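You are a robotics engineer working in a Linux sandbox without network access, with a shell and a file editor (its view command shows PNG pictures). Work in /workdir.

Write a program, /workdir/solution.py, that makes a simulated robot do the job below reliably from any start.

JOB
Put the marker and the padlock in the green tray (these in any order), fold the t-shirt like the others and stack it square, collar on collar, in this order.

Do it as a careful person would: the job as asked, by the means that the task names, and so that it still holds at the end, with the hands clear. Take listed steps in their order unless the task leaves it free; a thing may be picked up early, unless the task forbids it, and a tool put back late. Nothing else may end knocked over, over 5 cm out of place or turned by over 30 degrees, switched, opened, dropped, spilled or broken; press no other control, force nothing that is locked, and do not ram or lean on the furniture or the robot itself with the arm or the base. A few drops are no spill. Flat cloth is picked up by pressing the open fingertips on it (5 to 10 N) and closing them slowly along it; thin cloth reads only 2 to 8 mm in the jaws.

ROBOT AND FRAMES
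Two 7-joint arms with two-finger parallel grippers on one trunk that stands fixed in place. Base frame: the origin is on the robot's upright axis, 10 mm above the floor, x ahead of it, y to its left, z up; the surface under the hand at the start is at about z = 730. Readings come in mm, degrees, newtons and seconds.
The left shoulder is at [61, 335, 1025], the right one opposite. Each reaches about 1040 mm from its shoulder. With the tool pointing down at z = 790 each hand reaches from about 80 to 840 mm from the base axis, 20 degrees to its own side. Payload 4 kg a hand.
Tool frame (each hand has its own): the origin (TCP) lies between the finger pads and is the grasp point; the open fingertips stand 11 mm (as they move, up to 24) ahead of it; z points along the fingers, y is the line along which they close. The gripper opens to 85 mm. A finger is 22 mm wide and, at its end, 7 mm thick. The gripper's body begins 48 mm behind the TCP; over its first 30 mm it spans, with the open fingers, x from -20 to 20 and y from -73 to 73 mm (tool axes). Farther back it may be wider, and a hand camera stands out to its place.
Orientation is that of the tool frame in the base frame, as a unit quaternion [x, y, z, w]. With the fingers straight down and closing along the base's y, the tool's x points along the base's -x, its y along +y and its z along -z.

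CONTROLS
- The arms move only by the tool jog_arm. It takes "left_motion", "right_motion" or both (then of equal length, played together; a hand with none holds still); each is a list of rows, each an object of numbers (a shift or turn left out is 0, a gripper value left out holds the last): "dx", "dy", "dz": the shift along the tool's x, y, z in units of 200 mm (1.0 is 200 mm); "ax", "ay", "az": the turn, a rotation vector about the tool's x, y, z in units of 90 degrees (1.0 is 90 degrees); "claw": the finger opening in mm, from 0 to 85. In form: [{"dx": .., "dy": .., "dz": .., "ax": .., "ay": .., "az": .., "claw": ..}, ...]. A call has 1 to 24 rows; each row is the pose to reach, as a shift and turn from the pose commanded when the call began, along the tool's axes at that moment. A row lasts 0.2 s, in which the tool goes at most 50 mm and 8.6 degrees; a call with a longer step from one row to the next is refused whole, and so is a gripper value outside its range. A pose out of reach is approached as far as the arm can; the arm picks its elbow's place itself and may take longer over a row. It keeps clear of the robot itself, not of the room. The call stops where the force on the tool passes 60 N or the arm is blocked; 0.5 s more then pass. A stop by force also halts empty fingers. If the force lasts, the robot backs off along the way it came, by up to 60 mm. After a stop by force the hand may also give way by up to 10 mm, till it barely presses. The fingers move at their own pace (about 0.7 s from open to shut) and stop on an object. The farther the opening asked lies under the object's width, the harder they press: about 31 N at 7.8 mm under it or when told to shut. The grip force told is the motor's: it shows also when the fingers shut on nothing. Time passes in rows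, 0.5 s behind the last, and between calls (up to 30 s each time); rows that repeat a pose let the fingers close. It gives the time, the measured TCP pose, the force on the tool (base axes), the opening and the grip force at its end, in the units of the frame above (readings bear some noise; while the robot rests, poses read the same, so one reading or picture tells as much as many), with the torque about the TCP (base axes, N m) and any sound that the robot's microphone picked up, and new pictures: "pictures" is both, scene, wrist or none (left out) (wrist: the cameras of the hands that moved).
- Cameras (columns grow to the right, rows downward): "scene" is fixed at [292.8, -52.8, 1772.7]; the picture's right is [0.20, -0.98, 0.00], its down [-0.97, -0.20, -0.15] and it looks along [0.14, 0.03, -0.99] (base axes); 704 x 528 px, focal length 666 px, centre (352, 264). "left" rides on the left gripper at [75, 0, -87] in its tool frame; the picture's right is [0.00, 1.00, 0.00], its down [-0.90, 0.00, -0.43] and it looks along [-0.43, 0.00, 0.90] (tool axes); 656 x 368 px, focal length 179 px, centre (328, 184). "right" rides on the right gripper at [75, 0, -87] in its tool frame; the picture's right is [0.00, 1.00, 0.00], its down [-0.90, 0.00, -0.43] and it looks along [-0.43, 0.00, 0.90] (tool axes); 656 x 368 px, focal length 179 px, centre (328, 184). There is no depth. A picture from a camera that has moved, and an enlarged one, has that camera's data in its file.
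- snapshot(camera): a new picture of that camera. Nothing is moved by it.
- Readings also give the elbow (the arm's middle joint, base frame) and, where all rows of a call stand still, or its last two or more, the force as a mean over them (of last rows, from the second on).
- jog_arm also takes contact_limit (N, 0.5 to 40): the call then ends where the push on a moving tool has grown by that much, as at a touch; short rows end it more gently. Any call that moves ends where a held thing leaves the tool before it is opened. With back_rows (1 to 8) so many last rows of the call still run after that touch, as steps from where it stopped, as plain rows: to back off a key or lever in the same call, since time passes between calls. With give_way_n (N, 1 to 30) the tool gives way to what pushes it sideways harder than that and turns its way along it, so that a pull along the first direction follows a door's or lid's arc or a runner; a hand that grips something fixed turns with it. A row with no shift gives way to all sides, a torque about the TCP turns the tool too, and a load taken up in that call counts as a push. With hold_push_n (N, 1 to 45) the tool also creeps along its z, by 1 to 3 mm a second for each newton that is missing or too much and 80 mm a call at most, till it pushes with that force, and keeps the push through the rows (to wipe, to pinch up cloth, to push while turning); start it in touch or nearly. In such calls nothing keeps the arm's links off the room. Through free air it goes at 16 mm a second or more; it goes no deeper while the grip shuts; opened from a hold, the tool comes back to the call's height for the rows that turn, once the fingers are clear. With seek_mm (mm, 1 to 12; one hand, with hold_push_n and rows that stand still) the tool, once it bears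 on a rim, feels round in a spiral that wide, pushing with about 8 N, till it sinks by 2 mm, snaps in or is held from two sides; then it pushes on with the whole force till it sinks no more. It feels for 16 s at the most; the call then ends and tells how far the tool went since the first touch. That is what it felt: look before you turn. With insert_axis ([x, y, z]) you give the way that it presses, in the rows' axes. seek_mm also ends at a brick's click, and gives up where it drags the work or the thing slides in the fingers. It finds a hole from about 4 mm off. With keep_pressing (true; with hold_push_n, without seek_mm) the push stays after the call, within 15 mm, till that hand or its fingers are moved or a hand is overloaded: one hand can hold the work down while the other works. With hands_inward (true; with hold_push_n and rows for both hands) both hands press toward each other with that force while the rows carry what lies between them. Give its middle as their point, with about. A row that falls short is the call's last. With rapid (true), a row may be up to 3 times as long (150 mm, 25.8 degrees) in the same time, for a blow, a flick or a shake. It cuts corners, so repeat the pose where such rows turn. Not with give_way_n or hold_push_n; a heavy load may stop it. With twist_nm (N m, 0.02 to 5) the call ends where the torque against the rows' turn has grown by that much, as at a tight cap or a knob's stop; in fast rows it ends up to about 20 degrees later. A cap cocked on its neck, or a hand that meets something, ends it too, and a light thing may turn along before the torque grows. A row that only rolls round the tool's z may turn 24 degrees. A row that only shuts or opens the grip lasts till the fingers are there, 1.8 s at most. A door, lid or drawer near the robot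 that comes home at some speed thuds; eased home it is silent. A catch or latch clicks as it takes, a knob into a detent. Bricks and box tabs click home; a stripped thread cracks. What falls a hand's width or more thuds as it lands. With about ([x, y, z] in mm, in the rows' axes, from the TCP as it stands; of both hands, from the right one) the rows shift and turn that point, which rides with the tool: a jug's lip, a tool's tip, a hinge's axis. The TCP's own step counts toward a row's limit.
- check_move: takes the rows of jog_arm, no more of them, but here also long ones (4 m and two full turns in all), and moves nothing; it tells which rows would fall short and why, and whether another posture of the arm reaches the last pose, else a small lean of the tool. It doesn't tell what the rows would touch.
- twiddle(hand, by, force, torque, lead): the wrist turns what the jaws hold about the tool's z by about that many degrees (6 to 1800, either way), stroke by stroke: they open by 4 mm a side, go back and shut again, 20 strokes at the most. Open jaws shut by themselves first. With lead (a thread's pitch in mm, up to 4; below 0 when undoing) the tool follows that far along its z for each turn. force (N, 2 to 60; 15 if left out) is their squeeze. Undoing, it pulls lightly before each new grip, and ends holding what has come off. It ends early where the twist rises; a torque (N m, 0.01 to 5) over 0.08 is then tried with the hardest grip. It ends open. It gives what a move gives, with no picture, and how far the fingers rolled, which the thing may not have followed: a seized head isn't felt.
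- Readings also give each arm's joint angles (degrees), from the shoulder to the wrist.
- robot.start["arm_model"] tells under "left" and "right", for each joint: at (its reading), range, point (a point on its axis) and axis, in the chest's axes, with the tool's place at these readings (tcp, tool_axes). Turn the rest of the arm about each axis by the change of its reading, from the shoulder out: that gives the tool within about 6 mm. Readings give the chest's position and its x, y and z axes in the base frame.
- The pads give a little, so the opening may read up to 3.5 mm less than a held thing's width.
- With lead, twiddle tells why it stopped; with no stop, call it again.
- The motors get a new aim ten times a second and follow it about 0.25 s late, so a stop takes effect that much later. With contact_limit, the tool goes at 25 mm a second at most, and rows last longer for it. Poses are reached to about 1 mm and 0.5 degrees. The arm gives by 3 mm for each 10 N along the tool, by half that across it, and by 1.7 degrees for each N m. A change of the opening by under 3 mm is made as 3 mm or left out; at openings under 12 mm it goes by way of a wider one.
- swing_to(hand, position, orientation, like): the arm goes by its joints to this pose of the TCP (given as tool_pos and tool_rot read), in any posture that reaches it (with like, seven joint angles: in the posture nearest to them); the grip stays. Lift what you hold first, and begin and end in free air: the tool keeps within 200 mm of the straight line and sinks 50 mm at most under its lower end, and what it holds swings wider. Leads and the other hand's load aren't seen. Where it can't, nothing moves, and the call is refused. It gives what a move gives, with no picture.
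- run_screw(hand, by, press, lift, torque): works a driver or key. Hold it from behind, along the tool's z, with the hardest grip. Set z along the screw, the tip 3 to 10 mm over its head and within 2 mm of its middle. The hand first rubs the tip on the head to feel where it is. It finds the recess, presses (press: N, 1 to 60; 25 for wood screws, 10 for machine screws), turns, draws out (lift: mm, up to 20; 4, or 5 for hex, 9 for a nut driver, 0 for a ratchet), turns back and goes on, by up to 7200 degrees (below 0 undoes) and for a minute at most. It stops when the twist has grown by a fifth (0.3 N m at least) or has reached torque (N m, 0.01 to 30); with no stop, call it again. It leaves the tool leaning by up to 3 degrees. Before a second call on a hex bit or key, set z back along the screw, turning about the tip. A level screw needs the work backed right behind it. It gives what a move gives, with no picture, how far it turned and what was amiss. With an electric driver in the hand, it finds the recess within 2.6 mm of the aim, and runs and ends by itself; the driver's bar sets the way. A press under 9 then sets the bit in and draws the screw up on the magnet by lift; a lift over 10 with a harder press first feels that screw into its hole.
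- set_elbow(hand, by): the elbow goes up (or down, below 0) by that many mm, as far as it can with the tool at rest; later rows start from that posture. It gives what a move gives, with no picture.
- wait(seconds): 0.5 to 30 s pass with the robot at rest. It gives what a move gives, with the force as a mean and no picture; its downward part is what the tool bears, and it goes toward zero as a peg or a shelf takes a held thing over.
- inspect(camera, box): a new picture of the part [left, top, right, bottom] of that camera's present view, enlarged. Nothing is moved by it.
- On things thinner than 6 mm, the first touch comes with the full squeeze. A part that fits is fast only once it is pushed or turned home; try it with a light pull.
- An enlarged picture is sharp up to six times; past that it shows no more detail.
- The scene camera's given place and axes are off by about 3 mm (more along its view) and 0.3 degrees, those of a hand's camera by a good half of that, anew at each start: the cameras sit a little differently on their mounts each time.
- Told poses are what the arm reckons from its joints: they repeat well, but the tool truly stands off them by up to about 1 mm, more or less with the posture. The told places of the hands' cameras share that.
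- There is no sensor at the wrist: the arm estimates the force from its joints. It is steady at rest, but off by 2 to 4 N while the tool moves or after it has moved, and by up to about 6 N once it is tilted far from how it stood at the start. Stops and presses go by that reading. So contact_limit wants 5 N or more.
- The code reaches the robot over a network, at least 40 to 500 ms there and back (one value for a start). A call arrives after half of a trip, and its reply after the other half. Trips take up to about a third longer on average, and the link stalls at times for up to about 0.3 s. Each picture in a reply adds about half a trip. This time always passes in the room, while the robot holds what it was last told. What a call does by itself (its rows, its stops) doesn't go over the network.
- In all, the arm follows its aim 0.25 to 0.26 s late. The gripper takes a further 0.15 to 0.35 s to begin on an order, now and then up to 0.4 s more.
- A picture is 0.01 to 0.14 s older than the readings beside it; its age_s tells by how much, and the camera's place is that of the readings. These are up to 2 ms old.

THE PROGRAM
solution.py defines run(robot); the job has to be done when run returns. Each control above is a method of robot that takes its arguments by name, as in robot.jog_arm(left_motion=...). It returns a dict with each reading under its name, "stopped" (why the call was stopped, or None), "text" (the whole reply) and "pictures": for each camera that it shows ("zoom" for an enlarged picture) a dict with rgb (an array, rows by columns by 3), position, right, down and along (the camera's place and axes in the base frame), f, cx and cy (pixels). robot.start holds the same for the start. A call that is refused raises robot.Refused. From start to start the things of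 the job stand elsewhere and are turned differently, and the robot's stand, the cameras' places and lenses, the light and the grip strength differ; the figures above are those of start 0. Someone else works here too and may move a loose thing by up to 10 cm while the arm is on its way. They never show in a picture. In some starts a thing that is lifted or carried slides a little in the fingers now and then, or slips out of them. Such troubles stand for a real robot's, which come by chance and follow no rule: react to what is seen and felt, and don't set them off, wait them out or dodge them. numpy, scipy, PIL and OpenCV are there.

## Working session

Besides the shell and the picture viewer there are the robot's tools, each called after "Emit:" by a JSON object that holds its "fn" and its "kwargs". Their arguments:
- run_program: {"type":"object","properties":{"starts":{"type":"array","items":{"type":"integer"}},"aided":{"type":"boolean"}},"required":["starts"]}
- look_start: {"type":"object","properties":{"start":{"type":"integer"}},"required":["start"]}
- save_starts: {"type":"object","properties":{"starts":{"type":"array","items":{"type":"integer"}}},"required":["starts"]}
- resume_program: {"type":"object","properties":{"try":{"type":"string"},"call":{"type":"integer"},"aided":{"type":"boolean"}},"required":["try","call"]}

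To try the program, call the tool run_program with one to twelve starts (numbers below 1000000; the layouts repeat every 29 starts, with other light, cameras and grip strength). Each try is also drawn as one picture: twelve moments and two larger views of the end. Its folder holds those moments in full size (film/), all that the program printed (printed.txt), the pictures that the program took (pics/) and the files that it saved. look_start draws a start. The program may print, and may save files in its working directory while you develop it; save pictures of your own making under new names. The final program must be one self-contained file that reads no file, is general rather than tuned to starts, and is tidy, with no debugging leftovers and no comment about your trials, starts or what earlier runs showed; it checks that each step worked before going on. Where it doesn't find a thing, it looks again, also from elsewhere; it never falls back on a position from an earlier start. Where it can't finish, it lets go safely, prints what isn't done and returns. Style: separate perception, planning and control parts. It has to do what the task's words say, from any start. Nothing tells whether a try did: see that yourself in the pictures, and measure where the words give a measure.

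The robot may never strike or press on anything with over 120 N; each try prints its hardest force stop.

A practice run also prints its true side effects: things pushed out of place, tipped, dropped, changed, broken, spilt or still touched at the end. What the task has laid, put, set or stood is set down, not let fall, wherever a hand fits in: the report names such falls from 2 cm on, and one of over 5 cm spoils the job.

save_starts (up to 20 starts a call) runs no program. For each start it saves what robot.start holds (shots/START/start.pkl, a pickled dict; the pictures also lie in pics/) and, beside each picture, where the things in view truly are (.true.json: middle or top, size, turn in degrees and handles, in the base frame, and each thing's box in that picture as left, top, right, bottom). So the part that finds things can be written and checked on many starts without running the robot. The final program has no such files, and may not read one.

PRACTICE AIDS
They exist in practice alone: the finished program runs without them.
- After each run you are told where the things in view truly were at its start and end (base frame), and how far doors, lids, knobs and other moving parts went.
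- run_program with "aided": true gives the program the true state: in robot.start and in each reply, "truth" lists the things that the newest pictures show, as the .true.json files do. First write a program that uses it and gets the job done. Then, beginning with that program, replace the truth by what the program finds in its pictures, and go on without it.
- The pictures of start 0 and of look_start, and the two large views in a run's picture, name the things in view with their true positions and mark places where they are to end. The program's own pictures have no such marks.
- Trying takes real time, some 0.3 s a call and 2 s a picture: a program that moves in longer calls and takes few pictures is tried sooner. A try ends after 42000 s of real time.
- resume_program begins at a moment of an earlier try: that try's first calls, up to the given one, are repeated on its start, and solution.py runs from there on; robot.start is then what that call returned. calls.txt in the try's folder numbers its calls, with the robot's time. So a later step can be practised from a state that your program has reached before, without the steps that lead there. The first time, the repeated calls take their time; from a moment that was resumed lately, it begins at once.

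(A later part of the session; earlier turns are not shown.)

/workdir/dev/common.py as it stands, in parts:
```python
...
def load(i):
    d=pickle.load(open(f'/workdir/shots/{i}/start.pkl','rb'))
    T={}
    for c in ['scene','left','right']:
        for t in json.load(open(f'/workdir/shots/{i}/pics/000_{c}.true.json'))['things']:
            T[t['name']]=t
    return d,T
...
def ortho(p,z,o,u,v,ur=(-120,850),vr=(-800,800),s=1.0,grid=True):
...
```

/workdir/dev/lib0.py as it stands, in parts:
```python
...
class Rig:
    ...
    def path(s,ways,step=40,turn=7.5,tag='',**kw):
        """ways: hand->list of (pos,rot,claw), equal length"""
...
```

```bash
cd /workdir; ls; ls dev runs; cat dev/lib0.py dev/kin.py dev/cl.py
```

```text
dev
out
pics
runs
shots
solution.py
start0
dev:
L.py
cl.py
common.py
e1.py
e2.py
e3.py
e4.py
e5.py
e6.py
kin.py
lib0.py
mont.py
ov.py
sheet.py
sheet2.py

runs:
002_start1
004_start18
005_start18
006_start18
007_start18
008_start18
009_start18
010_start0
010_start1
010_start10
010_start16
010_start2
010_start21
010_start3
010_start5
import numpy as np, cv2, time, pickle
from scipy.spatial.transform import Rotation as Rot, Slerp
UP=np.array([0,0,1.])
SH={'left':np.array([61,335,1025.]),'right':np.array([61,-335,1025.])}
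def unit(v):
    v=np.asarray(v,float);return v/np.linalg.norm(v)
def tool(heading=0,lean=0,roll=0):
    """heading: direction the fingers lean to (camera is behind); lean about the closing line"""
    return Rot.from_euler('z',heading,degrees=True)*Rot.from_euler('y',180-lean,degrees=True)*Rot.from_euler('z',roll,degrees=True)
class Rig:
    def __init__(s,robot):
        s.r=robot;s.last=robot.start;s.n=0
    def pos(s,h):return np.array(s.last[h+'_tool_pos'],float)
    def rot(s,h):return Rot.from_quat(s.last[h+'_tool_rot'])
    def width(s,h):return s.last[h+'_gripper_width']
    def force(s,h):return np.array(s.last[h+'_contact_force'],float)
    def rows(s,h,poses):
        p0,r0=s.pos(h),s.rot(h).inv();out=[]
        for p,r,c in poses:
            d=r0.apply(p-p0)/200;a=(r0*r).as_rotvec(degrees=True)/90
            row=dict(zip(('dx','dy','dz','ax','ay','az'),map(float,[*d,*a])))
            if c is not None:row['claw']=float(np.clip(c,0,85))
            out.append(row)
        return out
    def take(s,rep,tag=''):
        s.last={**s.last,**rep};s.n+=1
        print(s.n,tag,'t=%.1f'%s.last['time'],rep.get('stopped'),*[f"{h[0]} {s.pos(h)} F{s.force(h)} w{s.width(h)}" for h in('left','right')],'wall %.0f'%(time.time()-T0))
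        [print('    !',l) for l in rep['text'].split('\n') if not l.startswith(('time','left','right','chest','truth'))]
        return rep
    def jog(s,plans,tag='',**kw):
        return s.take(s.r.jog_arm(**{h+'_motion':s.rows(h,p) for h,p in plans.items()},**kw),tag)
    def path(s,ways,step=40,turn=7.5,tag='',**kw):
        """ways: hand->list of (pos,rot,claw), equal length"""
        cur={h:(s.pos(h),s.rot(h)) for h in ways};pl={h:[] for h in ways}
        for k in range(len(next(iter(ways.values())))):
            n=1;tg={}
            for h,w in ways.items():
                p,r,c=w[k];p=cur[h][0] if p is None else np.array(p,float);r=cur[h][1] if r is None else r
                tg[h]=(p,r,c)
                n=max(n,int(np.ceil(np.linalg.norm(p-cur[h][0])/step)),int(np.ceil(np.degrees((cur[h][1].inv()*r).magnitude())/turn)))
            for h,(p,r,c) in tg.items():
                p0,r0=cur[h];rv=(r0.inv()*r).as_rotvec()
                pl[h]+=[(p0+(p-p0)*i/n,r0*Rot.from_rotvec(rv*i/n),c) for i in range(1,n+1)]
                cur[h]=(p,r)
        N=len(next(iter(pl.values())));m=int(np.ceil(N/np.ceil(N/22)))
        for i in range(0,N,m):
            rep=s.jog({h:p[i:i+m] for h,p in pl.items()},tag,**kw)
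            if rep['stopped']:break
        return rep
    def go(s,h,p=None,r=None,c=None,**kw):return s.path({h:[(p,r,c)]},**kw)
    def snap(s,*cams):
        for c in cams:
            rep=s.r.snapshot(camera=c);s.n+=1;print(s.n,'snap',c)
        return rep
T0=time.time()
def truth(rep):
    t=rep.get('truth');t=t['things'] if isinstance(t,dict) else t
    return {x['name']:x for x in t}
class Frame:
    def __init__(s,o,yaw,z):
        s.o=np.array([o[0],o[1],z]);s.yaw=yaw;s.R=Rot.from_euler('z',yaw,degrees=True)
    def __call__(s,u,v,h=0):return s.o+s.R.apply([u,v,h])
    def inv(s,p):return s.R.inv().apply(np.array(p)-s.o)
class Chain:
    def __init__(s,start,hand):
        m=start['arm_model'][hand];s.hand=hand
        o=np.array(start['chest position'],float)
        s.at=np.array(m['at']);s.lim=np.array(m['range'])
        s.point=np.array(m['point'])+o;s.axis=np.array([unit(a) for a in m['axis']])
        s.tcp=np.array(m['tcp'])+o;s.R=Rot.from_quat(start[hand+'_tool_rot']).as_matrix()
    def fk(s,q):
        R=np.eye(3);t=np.zeros(3);P=[];A=[]
        Rs=Rot.from_rotvec(s.axis*np.radians(q-s.at)[:,None]).as_matrix()
        for p,a,Ri in zip(s.point,s.axis,Rs):
            P.append(R@p+t);A.append(R@a)
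            t=t+R@(p-Ri@p);R=R@Ri
        return R@s.tcp+t,R@s.R,np.array(P),np.array(A)
    def ik(s,q,p,r,elbow=None,it=60):
        q=np.array(q,float);Rt=r.as_matrix()
        for k in range(it):
            t,R,P,A=s.fk(q)
            e=np.r_[p-t,300*Rot.from_matrix(Rt@R.T).as_rotvec()]
            J=np.r_[np.cross(A,t-P).T,300*A.T]
            if elbow is None and np.abs(e).max()<.2:break
            Ji=J.T@np.linalg.inv(J@J.T+100*np.eye(6))
            d=Ji@e
            if elbow is not None and k<it-10:
                Je=np.cross(A,P[3]-P);Je[3:]=0
                d+=(np.eye(7)-Ji@J)@(Je@elbow)*.002
            d=np.degrees(d);d*=min(1,12/np.abs(d).max())
            q=np.clip(q+d,s.lim[:,0],s.lim[:,1])
        return q,np.abs(e).max()
def reach_lean(hand,p,heading=None,span=700):
    d=p-SH[hand]
    if heading is None:heading=np.degrees(np.arctan2(d[1],d[0]))
    for lean in range(0,80):
        if np.linalg.norm(d-309.5*tool(heading,lean).apply(UP))<=span:break
    return heading,lean
TIP=24.
def tip_pose(hand,tip,heading=None,minlean=0):
    """tip: lowest point of shut fingertips"""
    hd,ln=reach_lean(hand,tip+UP*20,heading,705)
    for _ in range(2):
        ln=max(ln,minlean)
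        r=tool(hd,ln,180);p=tip-TIP*r.apply(UP)+UP*11*abs(np.sin(np.radians(ln)))
        hd,ln2=reach_lean(hand,p,heading,705)
        if _==0: ln=(ln+ln2)/2
    return p,r
def azim(hand,p):
    d=p-SH[hand];return np.degrees(np.arctan2(d[1],d[0]))
def ready(g,hand,p,r):
    C=Chain(g.r.start,hand) if not hasattr(g,'C') else g.C[hand]
    sg=1 if hand=='left' else -1
    q,e=C.ik([-azim(hand,p)*sg,40,0,80,0,50,0],p,r,elbow=UP)
    print('like',q.round(),e)
    g.take(g.r.swing_to(hand=hand,position=list(map(float,p)),orientation=list(map(float,r.as_quat())),like=list(map(float,q))),'swing')
def pinch(g,inward,w,push=7,stepw=4,**kw):
    pl={}
    for h,d in inward.items():
        p,r=g.pos(h),g.rot(h);y=r.apply([0,1,0]);y[2]=0
        y=y*np.sign(y@d)
        ws=list(np.arange(w,0,-stepw))+[0,0,0]
        pl[h]=[(p,r,w)]*2+[(p+y*(w-max(c,4))/2,r,c) for c in ws]
    return g.jog(pl,'pinch',hold_push_n=push,**kw)
def joints(g):print('   q',g.last['left_joint angles'],g.last['right_joint angles'])
def shirt(rep):
    try:
        for t in rep['truth']:
            if 'shirt' in t['name']:print('   ',t)
    except Exception as e:pass
def side_fold(g,F,sg,half=143,w=40):
    pts={'left':np.array([32,sg*224.]),'right':np.array([522,sg*343.])}
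    hd={'left':F.yaw if sg>0 else azim('left',F(*pts['left'])),'right':F.yaw+sg*32}
    if sg<0:pts['left']=np.array([30,sg*220.])
    g.path({h:[(*tip_pose(h,F(*pts[h],z),hd[h]),w) for z in(70,6)] for h in pts},tag='down')
    pinch(g,{'left':F.R.apply([1,-sg,0]),'right':F.R.apply([0,-sg,0])},w,pictures='wrist');joints(g)
    s={h:F.inv(g.pos(h)+TIP*g.rot(h).apply(UP)) for h in pts};print(s)
    ways={h:[] for h in pts}
    N=20
    for i in range(1,N+1):
        a=np.pi*i/N;k=(abs(np.cos(a))**1.5+abs(np.sin(a))**1.5)**(-1/1.5)
        for h in pts:
            r=abs(s[h][1])-half
            tip=F(s[h][0],sg*(half+r*k*np.cos(a)),3+r*k*np.sin(a)*.95+12*i/N)
            ways[h].append((*tip_pose(h,tip,hd[h]+(F.yaw-sg*20-hd[h])*i/N*(h=='right')),None))
    g.path({h:w_[:10] for h,w_ in ways.items()},tag='arc1',pictures='both')
    g.path({h:w_[10:] for h,w_ in ways.items()},tag='arc2',pictures='both');joints(g)
    out=F.R.apply([0,-sg,0])
    g.jog({h:[(g.pos(h)+out*a+UP*b,g.rot(h),45) for a,b in[(0,.5),(1,0),(3,0),(8,0),(18,2),(30,8),(40,25),(40,60),(40,90)]] for h in pts},'release',pictures='wrist')
def park(g,F):
    return g.path({'left':[(np.array([380,260,1000.]),tool(-40,10,180),85)],'right':[(F(100,-420,270),tool(0,10,180),85)]},tag='park',step=48,turn=8.2,pictures='scene')
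def tip_of(g,h):return g.pos(h)+TIP*g.rot(h).apply(UP)
def aim(hand,tip,r,span=712):
    d=tip-SH[hand];z=r.apply(UP);ax=unit(np.cross(z,d))
    full=np.degrees(np.arccos(z@unit(d)))
    for a in np.arange(0,full,.5):
        q=Rot.from_rotvec(ax*a,degrees=True)*r
        if np.linalg.norm(d-333.5*q.apply(UP))<=span:break
    return tip-TIP*q.apply(UP),q
def Rz(a):return Rot.from_euler('z',a,degrees=True)
def tee(rep):return [t for t in rep['truth'] if t['name']=='blue t-shirt'][0]
def ease(s):return s*s*(3-2*s)
def lay_path(P,W,beta,L=348,extra=30,N=22,uf=-186+22):
    out=[]
    m=np.array([np.cos(np.radians(beta)),np.sin(np.radians(beta)),0])
    for i in range(N+1):
        s=i/N;s=.5*s+.5*ease(s)
        d=(L+extra)*(1-s)
        h=np.interp(d,[0,45,L+extra],[12,30,L+12])
        b=np.radians(beta)*min(1,(h-12)/150)
        e=np.array([np.cos(b)*np.sin(b),-np.cos(b)**2,np.sin(b)])
        M=np.array([uf,0,h])+m*d
        out.append((P(*(M-e*W/2)),P(*(M+e*W/2)),s))
    return out
def edge_rot(a,b,tilt):
    e=unit(a-b);x=unit(np.cross(e,UP))
    return Rot.from_matrix(np.c_[x,e,np.cross(x,e)])*Rot.from_euler('y',-tilt,degrees=True)
```

```bash
cd /workdir; for f in e2 e3 e4 e5 e6; do echo "#### $f"; cat dev/$f.py; done; cat dev/common.py dev/ov.py dev/mont.py
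```

```text
#### e2
def run(robot):
    g=Rig(robot)
    F=Frame((308,-200.5),-5.4,735)
    ready(g,'left',F(60,260,200),tool(F.yaw,0,180))
    ready(g,'right',F(300,0,250),tool(F.yaw+20,10,180))
    joints(g)
    side_fold(g,F,1)
    shirt(g.snap('scene'))
    side_fold(g,F,-1)
    shirt(park(g,F))
#### e3
def run(robot):
    g=Rig(robot)
    F=Frame((308,-200.5),-5.4,735)
    H=('left','right')
    w=40
    pts={'left':(30,139-10),'right':(640,123-10)}
    hd={'left':F.yaw,'right':F.yaw+8}
    g.path({h:[(*tip_pose(h,F(*pts[h],z),hd[h]),w) for z in(70,12)] for h in pts},tag='down',pictures='wrist')
    pinch(g,{h:F.R.apply([0,-1,0]) for h in H},w,stepw=8,pictures='wrist');joints(g)
    t0={h:tip_of(g,h) for h in H};r0={h:g.rot(h) for h in H}
    print({h:F.inv(t0[h]) for h in H})
    psi=-14
    span=t0['right']-t0['left']
    top=F(100,320,290)
    ways={h:[] for h in H}
    N=14
    for i in range(1,N+1):
        s=i/N
        p=t0['left']+(top-t0['left'])*np.array([s**1.5,s**1.5,1-(1-s)**1.5])
        for h,t in(('left',p),('right',p+Rz(psi*s**1.5).apply(span))):
            ways[h].append((*aim(h,t,Rz(psi*s)*r0[h]),None))
    rep=g.path(ways,tag='lift',pictures='both');shirt(rep);joints(g)
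    oc=np.array(tee(rep)['own_corners']);print([F.inv(c).round() for c in oc])
    d=oc[3]-oc[0];yaw=np.degrees(np.arctan2(d[1],d[0]))+np.degrees(np.arctan2(113,550))
    print('flap yaw',yaw-F.yaw,np.linalg.norm(d))
    G=Frame(oc[0],yaw,735)
    t1={h:G.inv(tip_of(g,h)) for h in H};print(t1)
    r=286-30
    ways={h:[] for h in H}
    prof=[(107,r-15),(107-60,r-60),(107-130,r-135),(107-190,55),(107-225,25),(107-r,14)]
    for i,(v,z) in enumerate(prof):
        for h in H:
            tilt={'left':0,'right':35}[h]*(i+1)/len(prof)
            q=Rot.from_rotvec(G.R.apply([1,0,0])*tilt,degrees=True)*Rz(yaw-F.yaw)*r0[h]
            ways[h].append((*aim(h,G(F.inv(t0[h])[0],v,z+(h=='right')*8),q),None))
    g.path({h:x[:3] for h,x in ways.items()},step=25,tag='lay1',pictures='both')
    g.path({h:x[3:] for h,x in ways.items()},step=25,tag='lay2',pictures='both');joints(g)
    out=G.R.apply([0,-1,0])
    g.jog({h:[(g.pos(h)+out*a+UP*b,g.rot(h),25) for a,b in[(0,.5),(1,0),(3,0),(10,0),(20,0),(32,0),(45,2),(50,25),(50,60),(50,90)]] for h in pts},'release',pictures='wrist')
    shirt(park(g,F))
#### e4
def run(robot):
    g=Rig(robot)
    F=Frame((308,-200.5),-5.4,735)
    H=('left','right')
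    S=Frame(F(353,55),F.yaw-14.7,735);half=121
    P=Frame((432,-670),-4,774)
    w=56
    rl=tool(S.yaw-72,40,180);rr=tool(S.yaw-90,0,180)
    def pose(h,z):
        if h=='left':return S(0,half-28,z+7)-TIP*rl.apply(UP),rl
        return S(0,-half+15,z)-TIP*rr.apply(UP),rr
    g.path({h:[(*pose(h,z),w) for z in(120,14)] for h in H},tag='down',pictures='wrist')
    pinch(g,{h:S.R.apply([1,0,0]) for h in H},w,stepw=8,pictures='wrist');joints(g)
    a,b=tip_of(g,'left'),tip_of(g,'right');W=np.linalg.norm(a-b);print(S.inv(a),S.inv(b),W)
    E0=edge_rot(a,b,0);rel={h:E0.inv()*g.rot(h) for h in H}
    def poses(seq):
        return {h:[(*aim(h,x[k],edge_rot(x[0],x[1],x[2]*(.0,.8)[k])*rel[h],722),None) for x in seq] for k,h in enumerate(H)}
    for beta in range(0,25):
        lay=lay_path(P,W,beta)
        if max(np.linalg.norm(x[0]-SH['left']) for x in lay)<1040:break
    print('beta',beta)
    up=UP*430+S.R.apply([40,0,0])
    seq=[(a+up*ease(i/16),b+up*ease(i/16),0) for i in range(1,17)]
    g.path(poses(seq[:6]),step=48,tag='lift',pictures='both')
    shirt(g.path(poses(seq[6:]),step=48,tag='lift',pictures='both'));joints(g)
    a,b=a+up,b+up
    seq=[]
    for i in range(1,21):
        s=ease(i/20);p,q=a+(lay[0][0]-a)*s,b+(lay[0][1]-b)*s;e=unit(q-p);M=(p+q)/2
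        seq.append((M-e*W/2,M+e*W/2,20*s))
    shirt(g.path(poses(seq),step=48,tag='carry',pictures='both'));joints(g)
    seq=[(p,q,20+25*s) for p,q,s in lay[1:]]
    shirt(g.path(poses(seq[:10]),step=48,tag='lay',pictures='both'));joints(g)
    shirt(g.path(poses(seq[10:]),step=48,tag='lay',pictures='both'));joints(g)
    out=P.R.apply([-1,0,0])
    g.jog({h:[(g.pos(h)+out*a+UP*b,g.rot(h),25) for a,b in[(0,.5),(1,0),(3,0),(10,2),(20,5),(32,10),(45,20),(50,45),(50,90)]] for h in H},'release',pictures='wrist')
    shirt(g.path({'left':[(np.array([380,160,1000.]),tool(-40,10,180),85)],'right':[(P(60,0,240),tool(P.yaw,25,180),85)]},tag='park',step=48,turn=8.2,pictures='both'))
#### e5
def run(robot):
    g=Rig(robot)
    F=Frame((308,-200.5),-5.4,735)
    H=('left','right')
    S=Frame(F(353,55),F.yaw-14.7,735)
    r=tool(S.yaw-90,0,180)
    for s,hl,hr,dl,dr,w,f in [(-230,127,128,45,30,56,20),(-120,124,122,30,45,84,7)]:
        def pose(h,z):
            return (S(s,hl-dl,z) if h=='left' else S(s,-hr+dr,z))-TIP*r.apply(UP),r
        g.path({h:[(*pose(h,z),w) for z in(80,12-(w>70)*8)] for h in H},tag='down')
        p0={h:g.pos(h) for h in H}
        pinch(g,{h:S.R.apply([1,0,0]) for h in H},w,push=f,stepw=8,pictures='wrist')
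        print('RESULT',dl,dr,w,f,g.width('left'),g.width('right'))
        ws=np.arange(10,w+1,8.)
        g.jog({h:[(g.pos(h)-S.R.apply([1,0,0])*(c-4)/2,g.rot(h),c) for c in ws] for h in H},'unpinch',hold_push_n=5)
        g.path({h:[(g.pos(h)+UP*70,None,None)] for h in H},tag='up',pictures='wrist')
#### e6
def run(robot):
    g=Rig(robot);T=truth(robot.start);rng=np.random.default_rng(int(robot.start['left_tool_pos'][0]*10))
    s=T['blue t-shirt'];oc=np.array(s['own_corners']);o=(oc[0]+oc[1])/2;u=np.array(s['neck'])-o
    z=T['green tray']['foot_top_z'][0];F=Frame(o,np.degrees(np.arctan2(u[1],u[0])),z)
    tr=np.array(T['green tray']['centre']);data=[]
    def keep(tag,rep,h):data.append((tag,rep['pictures'][h],rep.get('truth')))
    ready(g,'right',np.array([o[0]+170,o[1]-60,z+380]),tool(0,8,180))
    ready(g,'left',np.array([tr[0]-100,tr[1]+30,z+370]),tool(0,0,180))
    keep('things',g.snap('left'),'left')
    keep('near',g.snap('right'),'right')
    keep('far',g.go('right',np.array([min(o[0]+480,770),o[1]-30,z+330]),tool(0,28,180),pictures='wrist'),'right')
    p=F(170,-455)
    keep('pile1',g.go('right',p+[30,0,370],tool(0,0,180),pictures='wrist'),'right')
    keep('pile2',g.go('right',p+[0,-40,330],tool(-90,4,180),pictures='wrist'),'right')
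    for n in('padlock','marker'):
        c=np.array(T[n]['centre']);y=T[n]['yaw']+(90 if n=='padlock' else 0)
        y=(y+20+90)%180-90-20
        keep(n+'0',g.go('left',np.r_[np.maximum(c[:2]+rng.normal(0,8,2),[320,-999]),z+150],tool(0,0,180),pictures='wrist'),'left')
        keep(n+'1',g.go('left',np.r_[np.maximum(c[:2]+rng.normal(0,3,2),[320,-999]),z+90],tool(y,0,180),pictures='wrist'),'left')
    pickle.dump(data,open('views.pkl','wb'))
import pickle,json,numpy as np,cv2
def load(i):
    d=pickle.load(open(f'/workdir/shots/{i}/start.pkl','rb'))
    T={}
    for c in ['scene','left','right']:
        for t in json.load(open(f'/workdir/shots/{i}/pics/000_{c}.true.json'))['things']:
            T[t['name']]=t
    return d,T
def loadpic(path):
    j=json.load(open(path[:-4]+'.json'))
    j={k:(np.array(v,float) if isinstance(v,list) else v) for k,v in j.items()}
    j['rgb']=cv2.imread(path)[:,:,::-1].copy()
    return j
def shirt_frame(T):
    s=T['blue t-shirt'];oc=np.array(s['own_corners'])
    o=(oc[0]+oc[1])[:2]/2
    u=np.array(s['neck'][:2])-o;u/=np.linalg.norm(u)
    return o,u,np.array([-u[1],u[0]])
def project(p,P):
    d=P-np.array(p['position'])
    z=d@np.array(p['along'])
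    z=np.where(z<1,1e-3,z)
    return p['cx']+p['f']*(d@np.array(p['right']))/z, p['cy']+p['f']*(d@np.array(p['down']))/z
def ortho(p,z,o,u,v,ur=(-120,850),vr=(-800,800),s=1.0,grid=True):
    U,V=np.meshgrid(np.arange(ur[1],ur[0],-s),np.arange(vr[1],vr[0],-s),indexing='ij')
    P=np.stack([o[0]+U*u[0]+V*v[0],o[1]+U*u[1]+V*v[1],U*0+z],-1)
    a,b=project(p,P)
    im=cv2.remap(p['rgb'],(a-.5).astype('f4'),(b-.5).astype('f4'),cv2.INTER_CUBIC)
    if grid:
        for x in range(-1000,1300,100):
            r=int((ur[1]-x)/s);cv2.line(im,(0,r),(12,r),(255,255,0),1);cv2.putText(im,str(x),(14,r+4),0,.4,(255,0,0),1)
            for y in range(-1300,1300,100):
                c=int((vr[1]-y)/s);cv2.drawMarker(im,(c,r),(255,0,0),0,7,1)
        for y in range(-1300,1300,100):
            c=int((vr[1]-y)/s);cv2.putText(im,str(y),(c-12,12),0,.4,(255,0,0),1)
    return im
import sys,glob,re
sys.path.insert(0,'/workdir/dev')
from common import *
# ov.py run "u0,u1,v0,v1,scale,h" pics...
run=glob.glob(f'/workdir/runs/{sys.argv[1]}*')[0]
st=int(re.search(r'start(\d+)',run).group(1))%29
d,T=load(st);o,u,v=shirt_frame(T)
a=list(map(float,sys.argv[2].split(',')))
ims=[]
for p in sys.argv[3:]:
    for f in sorted(glob.glob(f'{run}/pics/{p}.png')):
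        ims.append(ortho(loadpic(f),T['green tray']['foot_top_z'][0]+a[5],o,u,v,a[0:2],a[2:4],a[4]))
cv2.imwrite('/workdir/out/o.png',np.hstack(ims)[:,:,::-1])
import sys,glob,cv2,numpy as np,os
# mont.py run cols pattern...
run=glob.glob(f'/workdir/runs/{sys.argv[1]}*')[0];cols=int(sys.argv[2])
fs=[]
for p in sys.argv[3:] or ['*']:
    fs+=sorted(glob.glob(f'{run}/pics/{p}.png')) if '/' not in p else sorted(glob.glob(f'{run}/{p}.png'))
if len(sys.argv)==3: fs=[f for f in fs if '000_' not in f]
ims=[]
W=min(704,int(os.environ.get("W",1500))//cols)
for f in fs:
    im=cv2.imread(f)
    if f.endswith(('left.png','right.png')):im=im[::-1,::-1]
    im=cv2.resize(im,(W,int(im.shape[0]*W/im.shape[1])),interpolation=cv2.INTER_AREA)
    cv2.putText(im,os.path.basename(f)[:-4],(4,18),0,.6,(0,0,255),2);ims.append(im)
rows=[]
for k in range(0,len(ims),cols):
    r=ims[k:k+cols];H=max(i.shape[0] for i in r)
    r=[np.pad(i,((0,H-i.shape[0]),(0,0),(0,0))) for i in r]+[np.zeros((H,W,3),'u1')]*(cols-len(r))
    rows.append(np.hstack(r))
cv2.imwrite('/workdir/out/m.png',np.vstack(rows))
```

```bash
cd /workdir; ls runs/010_start0 runs/010_start0/pics; W=1900 python dev/mont.py 010_start0 3
```

```text
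runs/010_start0:
calls.txt
film
film.png
pics
printed.txt
solution.py
views.pkl

runs/010_start0/pics:
000_left.json
000_left.png
000_right.json
000_right.png
000_scene.json
000_scene.png
005_left.json
005_left.png
006_right.json
006_right.png
007_right.json
007_right.png
008_right.json
008_right.png
010_right.json
010_right.png
011_left.json
011_left.png
013_left.json
013_left.png
014_left.json
014_left.png
015_left.json
015_left.png
```

View /workdir/out/m.png

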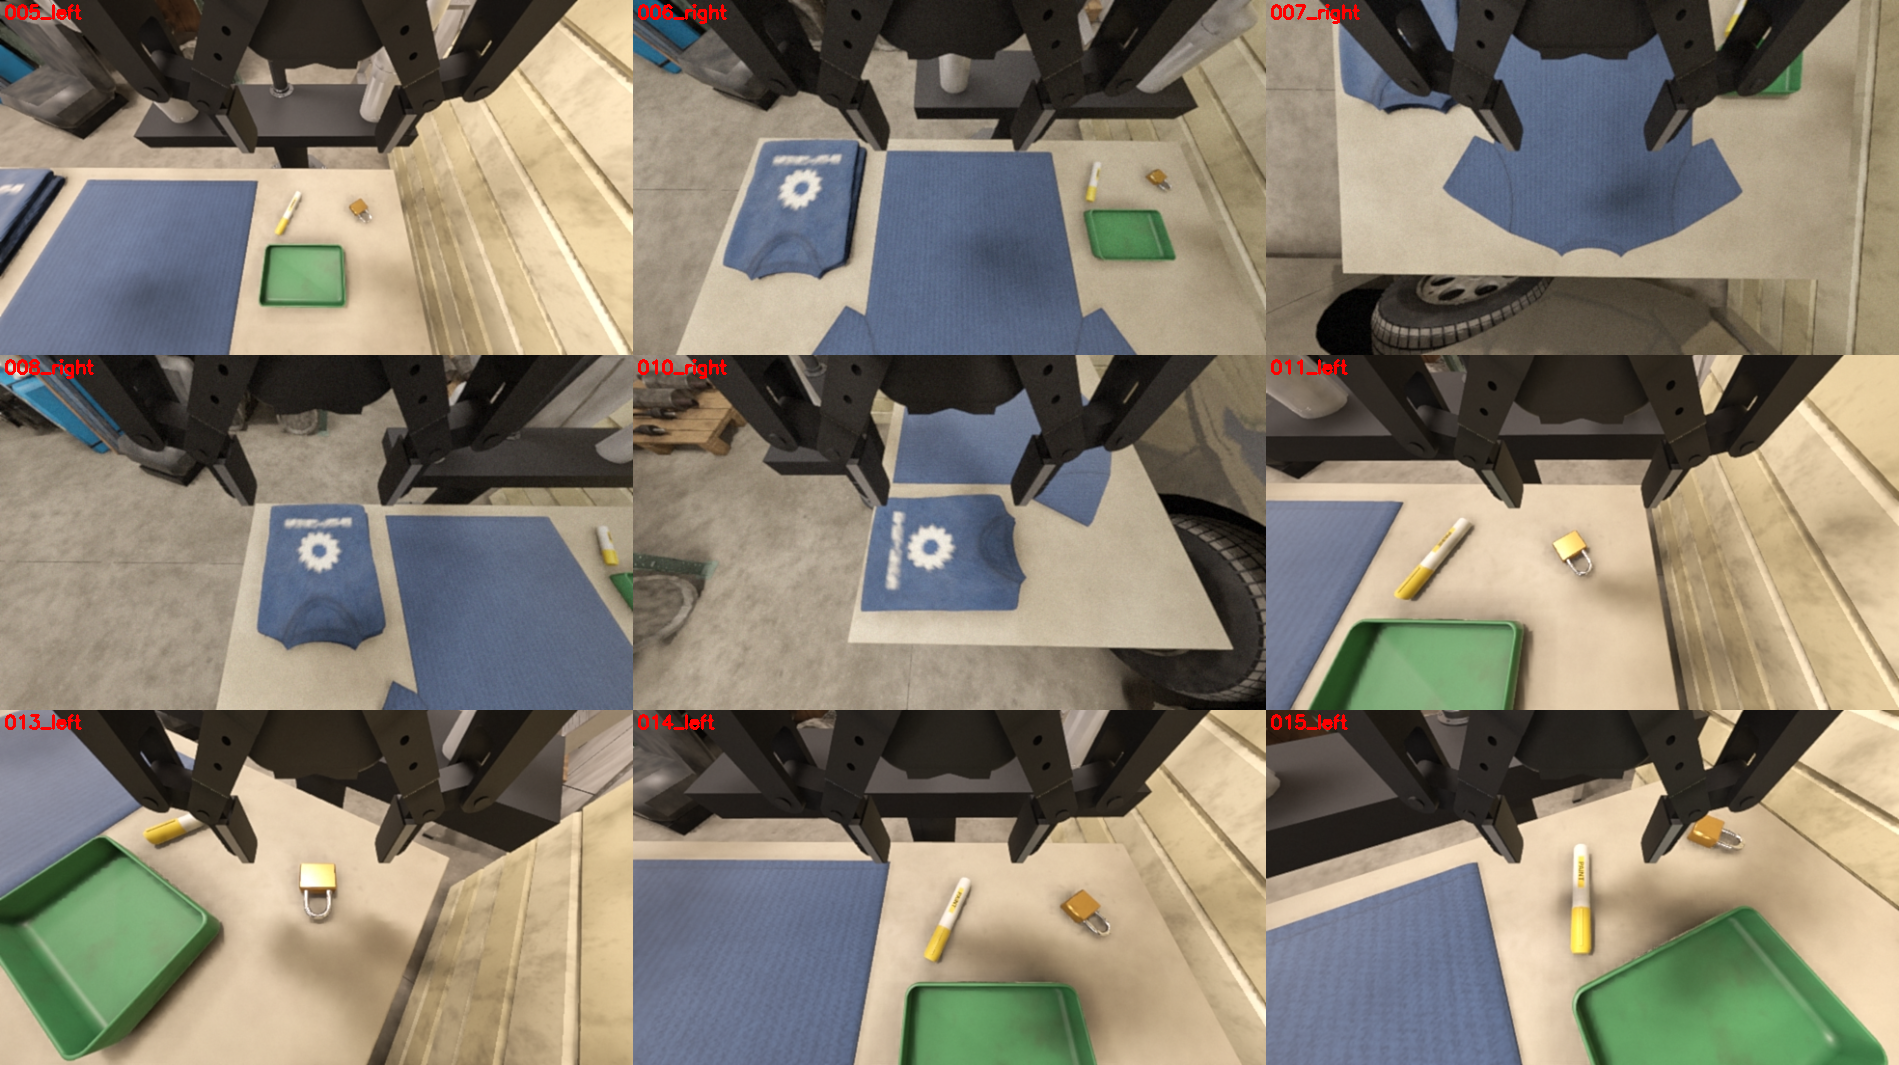

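View /workdir/start0/pics/000_scene.png

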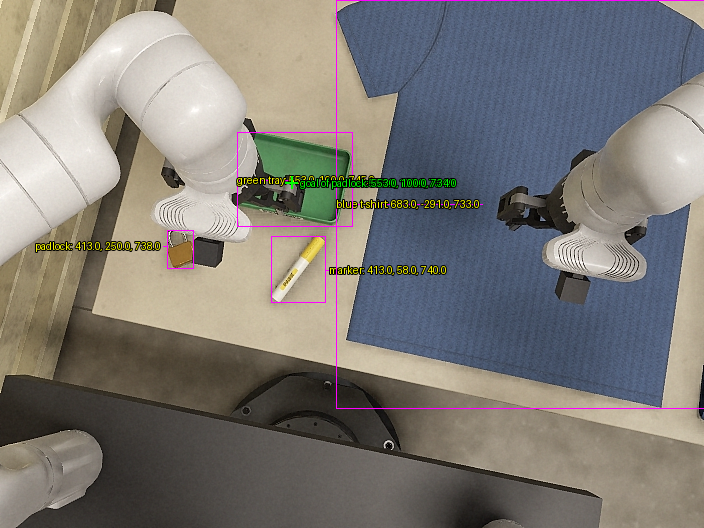

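```bash
cd /workdir; cat > dev/t1.py <<'E'
import sys;sys.path.insert(0,'dev')
from common import *
rows=[]
for s in (0,1,2,3,5,10,16,21):
    D=pickle.load(open(f'runs/010_start{s}/views.pkl','rb'));d,T=load(s)
    V={t:p for t,p,_ in D};z=T['green tray']['foot_top_z'][0]
    row=[]
    for n in('padlock','marker'):
        c=np.array(T[n]['centre'])
        for t in('things',n+'0',n+'1'):
            im=ortho(V[t],z+12,c,(1,0),(0,1),(-70,70),(-70,70),1,False)
            f=im.astype('f4')+4
            ch=np.log(f[...,2]/f[...,0]);ch-=np.median(ch)
            row+=[im,np.repeat(np.clip(128+ch*400,0,255).astype('u1')[...,None],3,2)]
    rows.append(np.hstack(row))
cv2.imwrite('out/o.png',np.vstack(rows)[...,::-1])
print(d.keys());print(d['text'][:1500]);print(T['padlock'],T['marker'],T['green tray'],T['blue t-shirt'],sep='\n')
E
python dev/t1.py
```

```text
dict_keys(['stopped', 'text', 'time', 'left_tool_pos', 'left_tool_rot', 'left_contact_force', 'left_torque', 'left_gripper_width', 'left_finger_force', 'left_joint angles', 'left_elbow', 'right_tool_pos', 'right_tool_rot', 'right_contact_force', 'right_torque', 'right_gripper_width', 'right_finger_force', 'right_joint angles', 'right_elbow', 'chest position', 'chest axes', 'pictures', 'arm_model'])
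time: 0.0
left_tool_pos: [502.2, 374.6, 1064.6]
left_tool_rot: [0.0, 1.0, -0.001, 0.001]
left_contact_force: [0.0, 0.0, 0.0]
left_torque: [0.0, 0.0, 0.0]
left_gripper_width: 85.3
left_finger_force: 0.0
left_joint angles: [27.9, 22.9, 51.2, 81.9, -17.8, 83.6, -157.0]
left_elbow: [212.0, 258.0, 1411.2]
right_tool_pos: [531.2, -115.3, 1010.9]
right_tool_rot: [-0.001, 1.0, 0.0, 0.0]
right_contact_force: [0.0, 0.0, 0.0]
right_torque: [0.0, 0.0, 0.0]
right_gripper_width: 85.3
right_finger_force: 0.1
right_joint angles: [6.8, 33.7, -32.0, 71.7, 17.4, 79.3, 142.5]
right_elbow: [290.1, -309.0, 1377.0]
chest position: [0.2, 0.1, 1024.9]
chest axes: [[1.0, 0.0005, 0.0], [-0.0005, 1.0, 0.0], [0.0, 0.0, 1.0]]
{'name': 'padlock', 'centre': [280.0, 377.0, 740.0], 'size': [40.0, 65.0, 16.0], 'yaw': 170.0, 'tilt': 0, 'foot_top_z': [732.0, 748.0]}
{'name': 'marker', 'centre': [278.0, 177.0, 741.0], 'size': [120.0, 19.0, 19.0], 'yaw': 10.0, 'tilt': 0, 'foot_top_z': [732.0, 751.0], 'box': [519, 0, 539, 16]}
{'name': 'green tray', 'centre': [469.0, 234.0, 747.0], 'size': [180.0, 120.0, 30.0], 'yaw': -91.0, 'tilt': 0, 'foot_top_z': [732.0, 762.0], 'box': [459, 66, 601, 144]}
{'name': 'blue t-shirt', 'centre': [595.0, -159.0, 734.0], 'corners': [[233.0, 99.0, 733.0], [221.0, -399.0, 733.0], [759.0, -535.0, 733.0], [776.0, 209.0, 734.0]], 'top_z': 738.0, 'own_corners': [[221.0, -399.0, 733.0], [233.0, 99.0, 733.0], [785.0, 199.0, 733.0], [768.0, -525.0, 733.0]], 'lies_open': 1.0, 'neck': [908.0, -166.0, 733.0], 'box': [140, 0, 468, 277]}
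```

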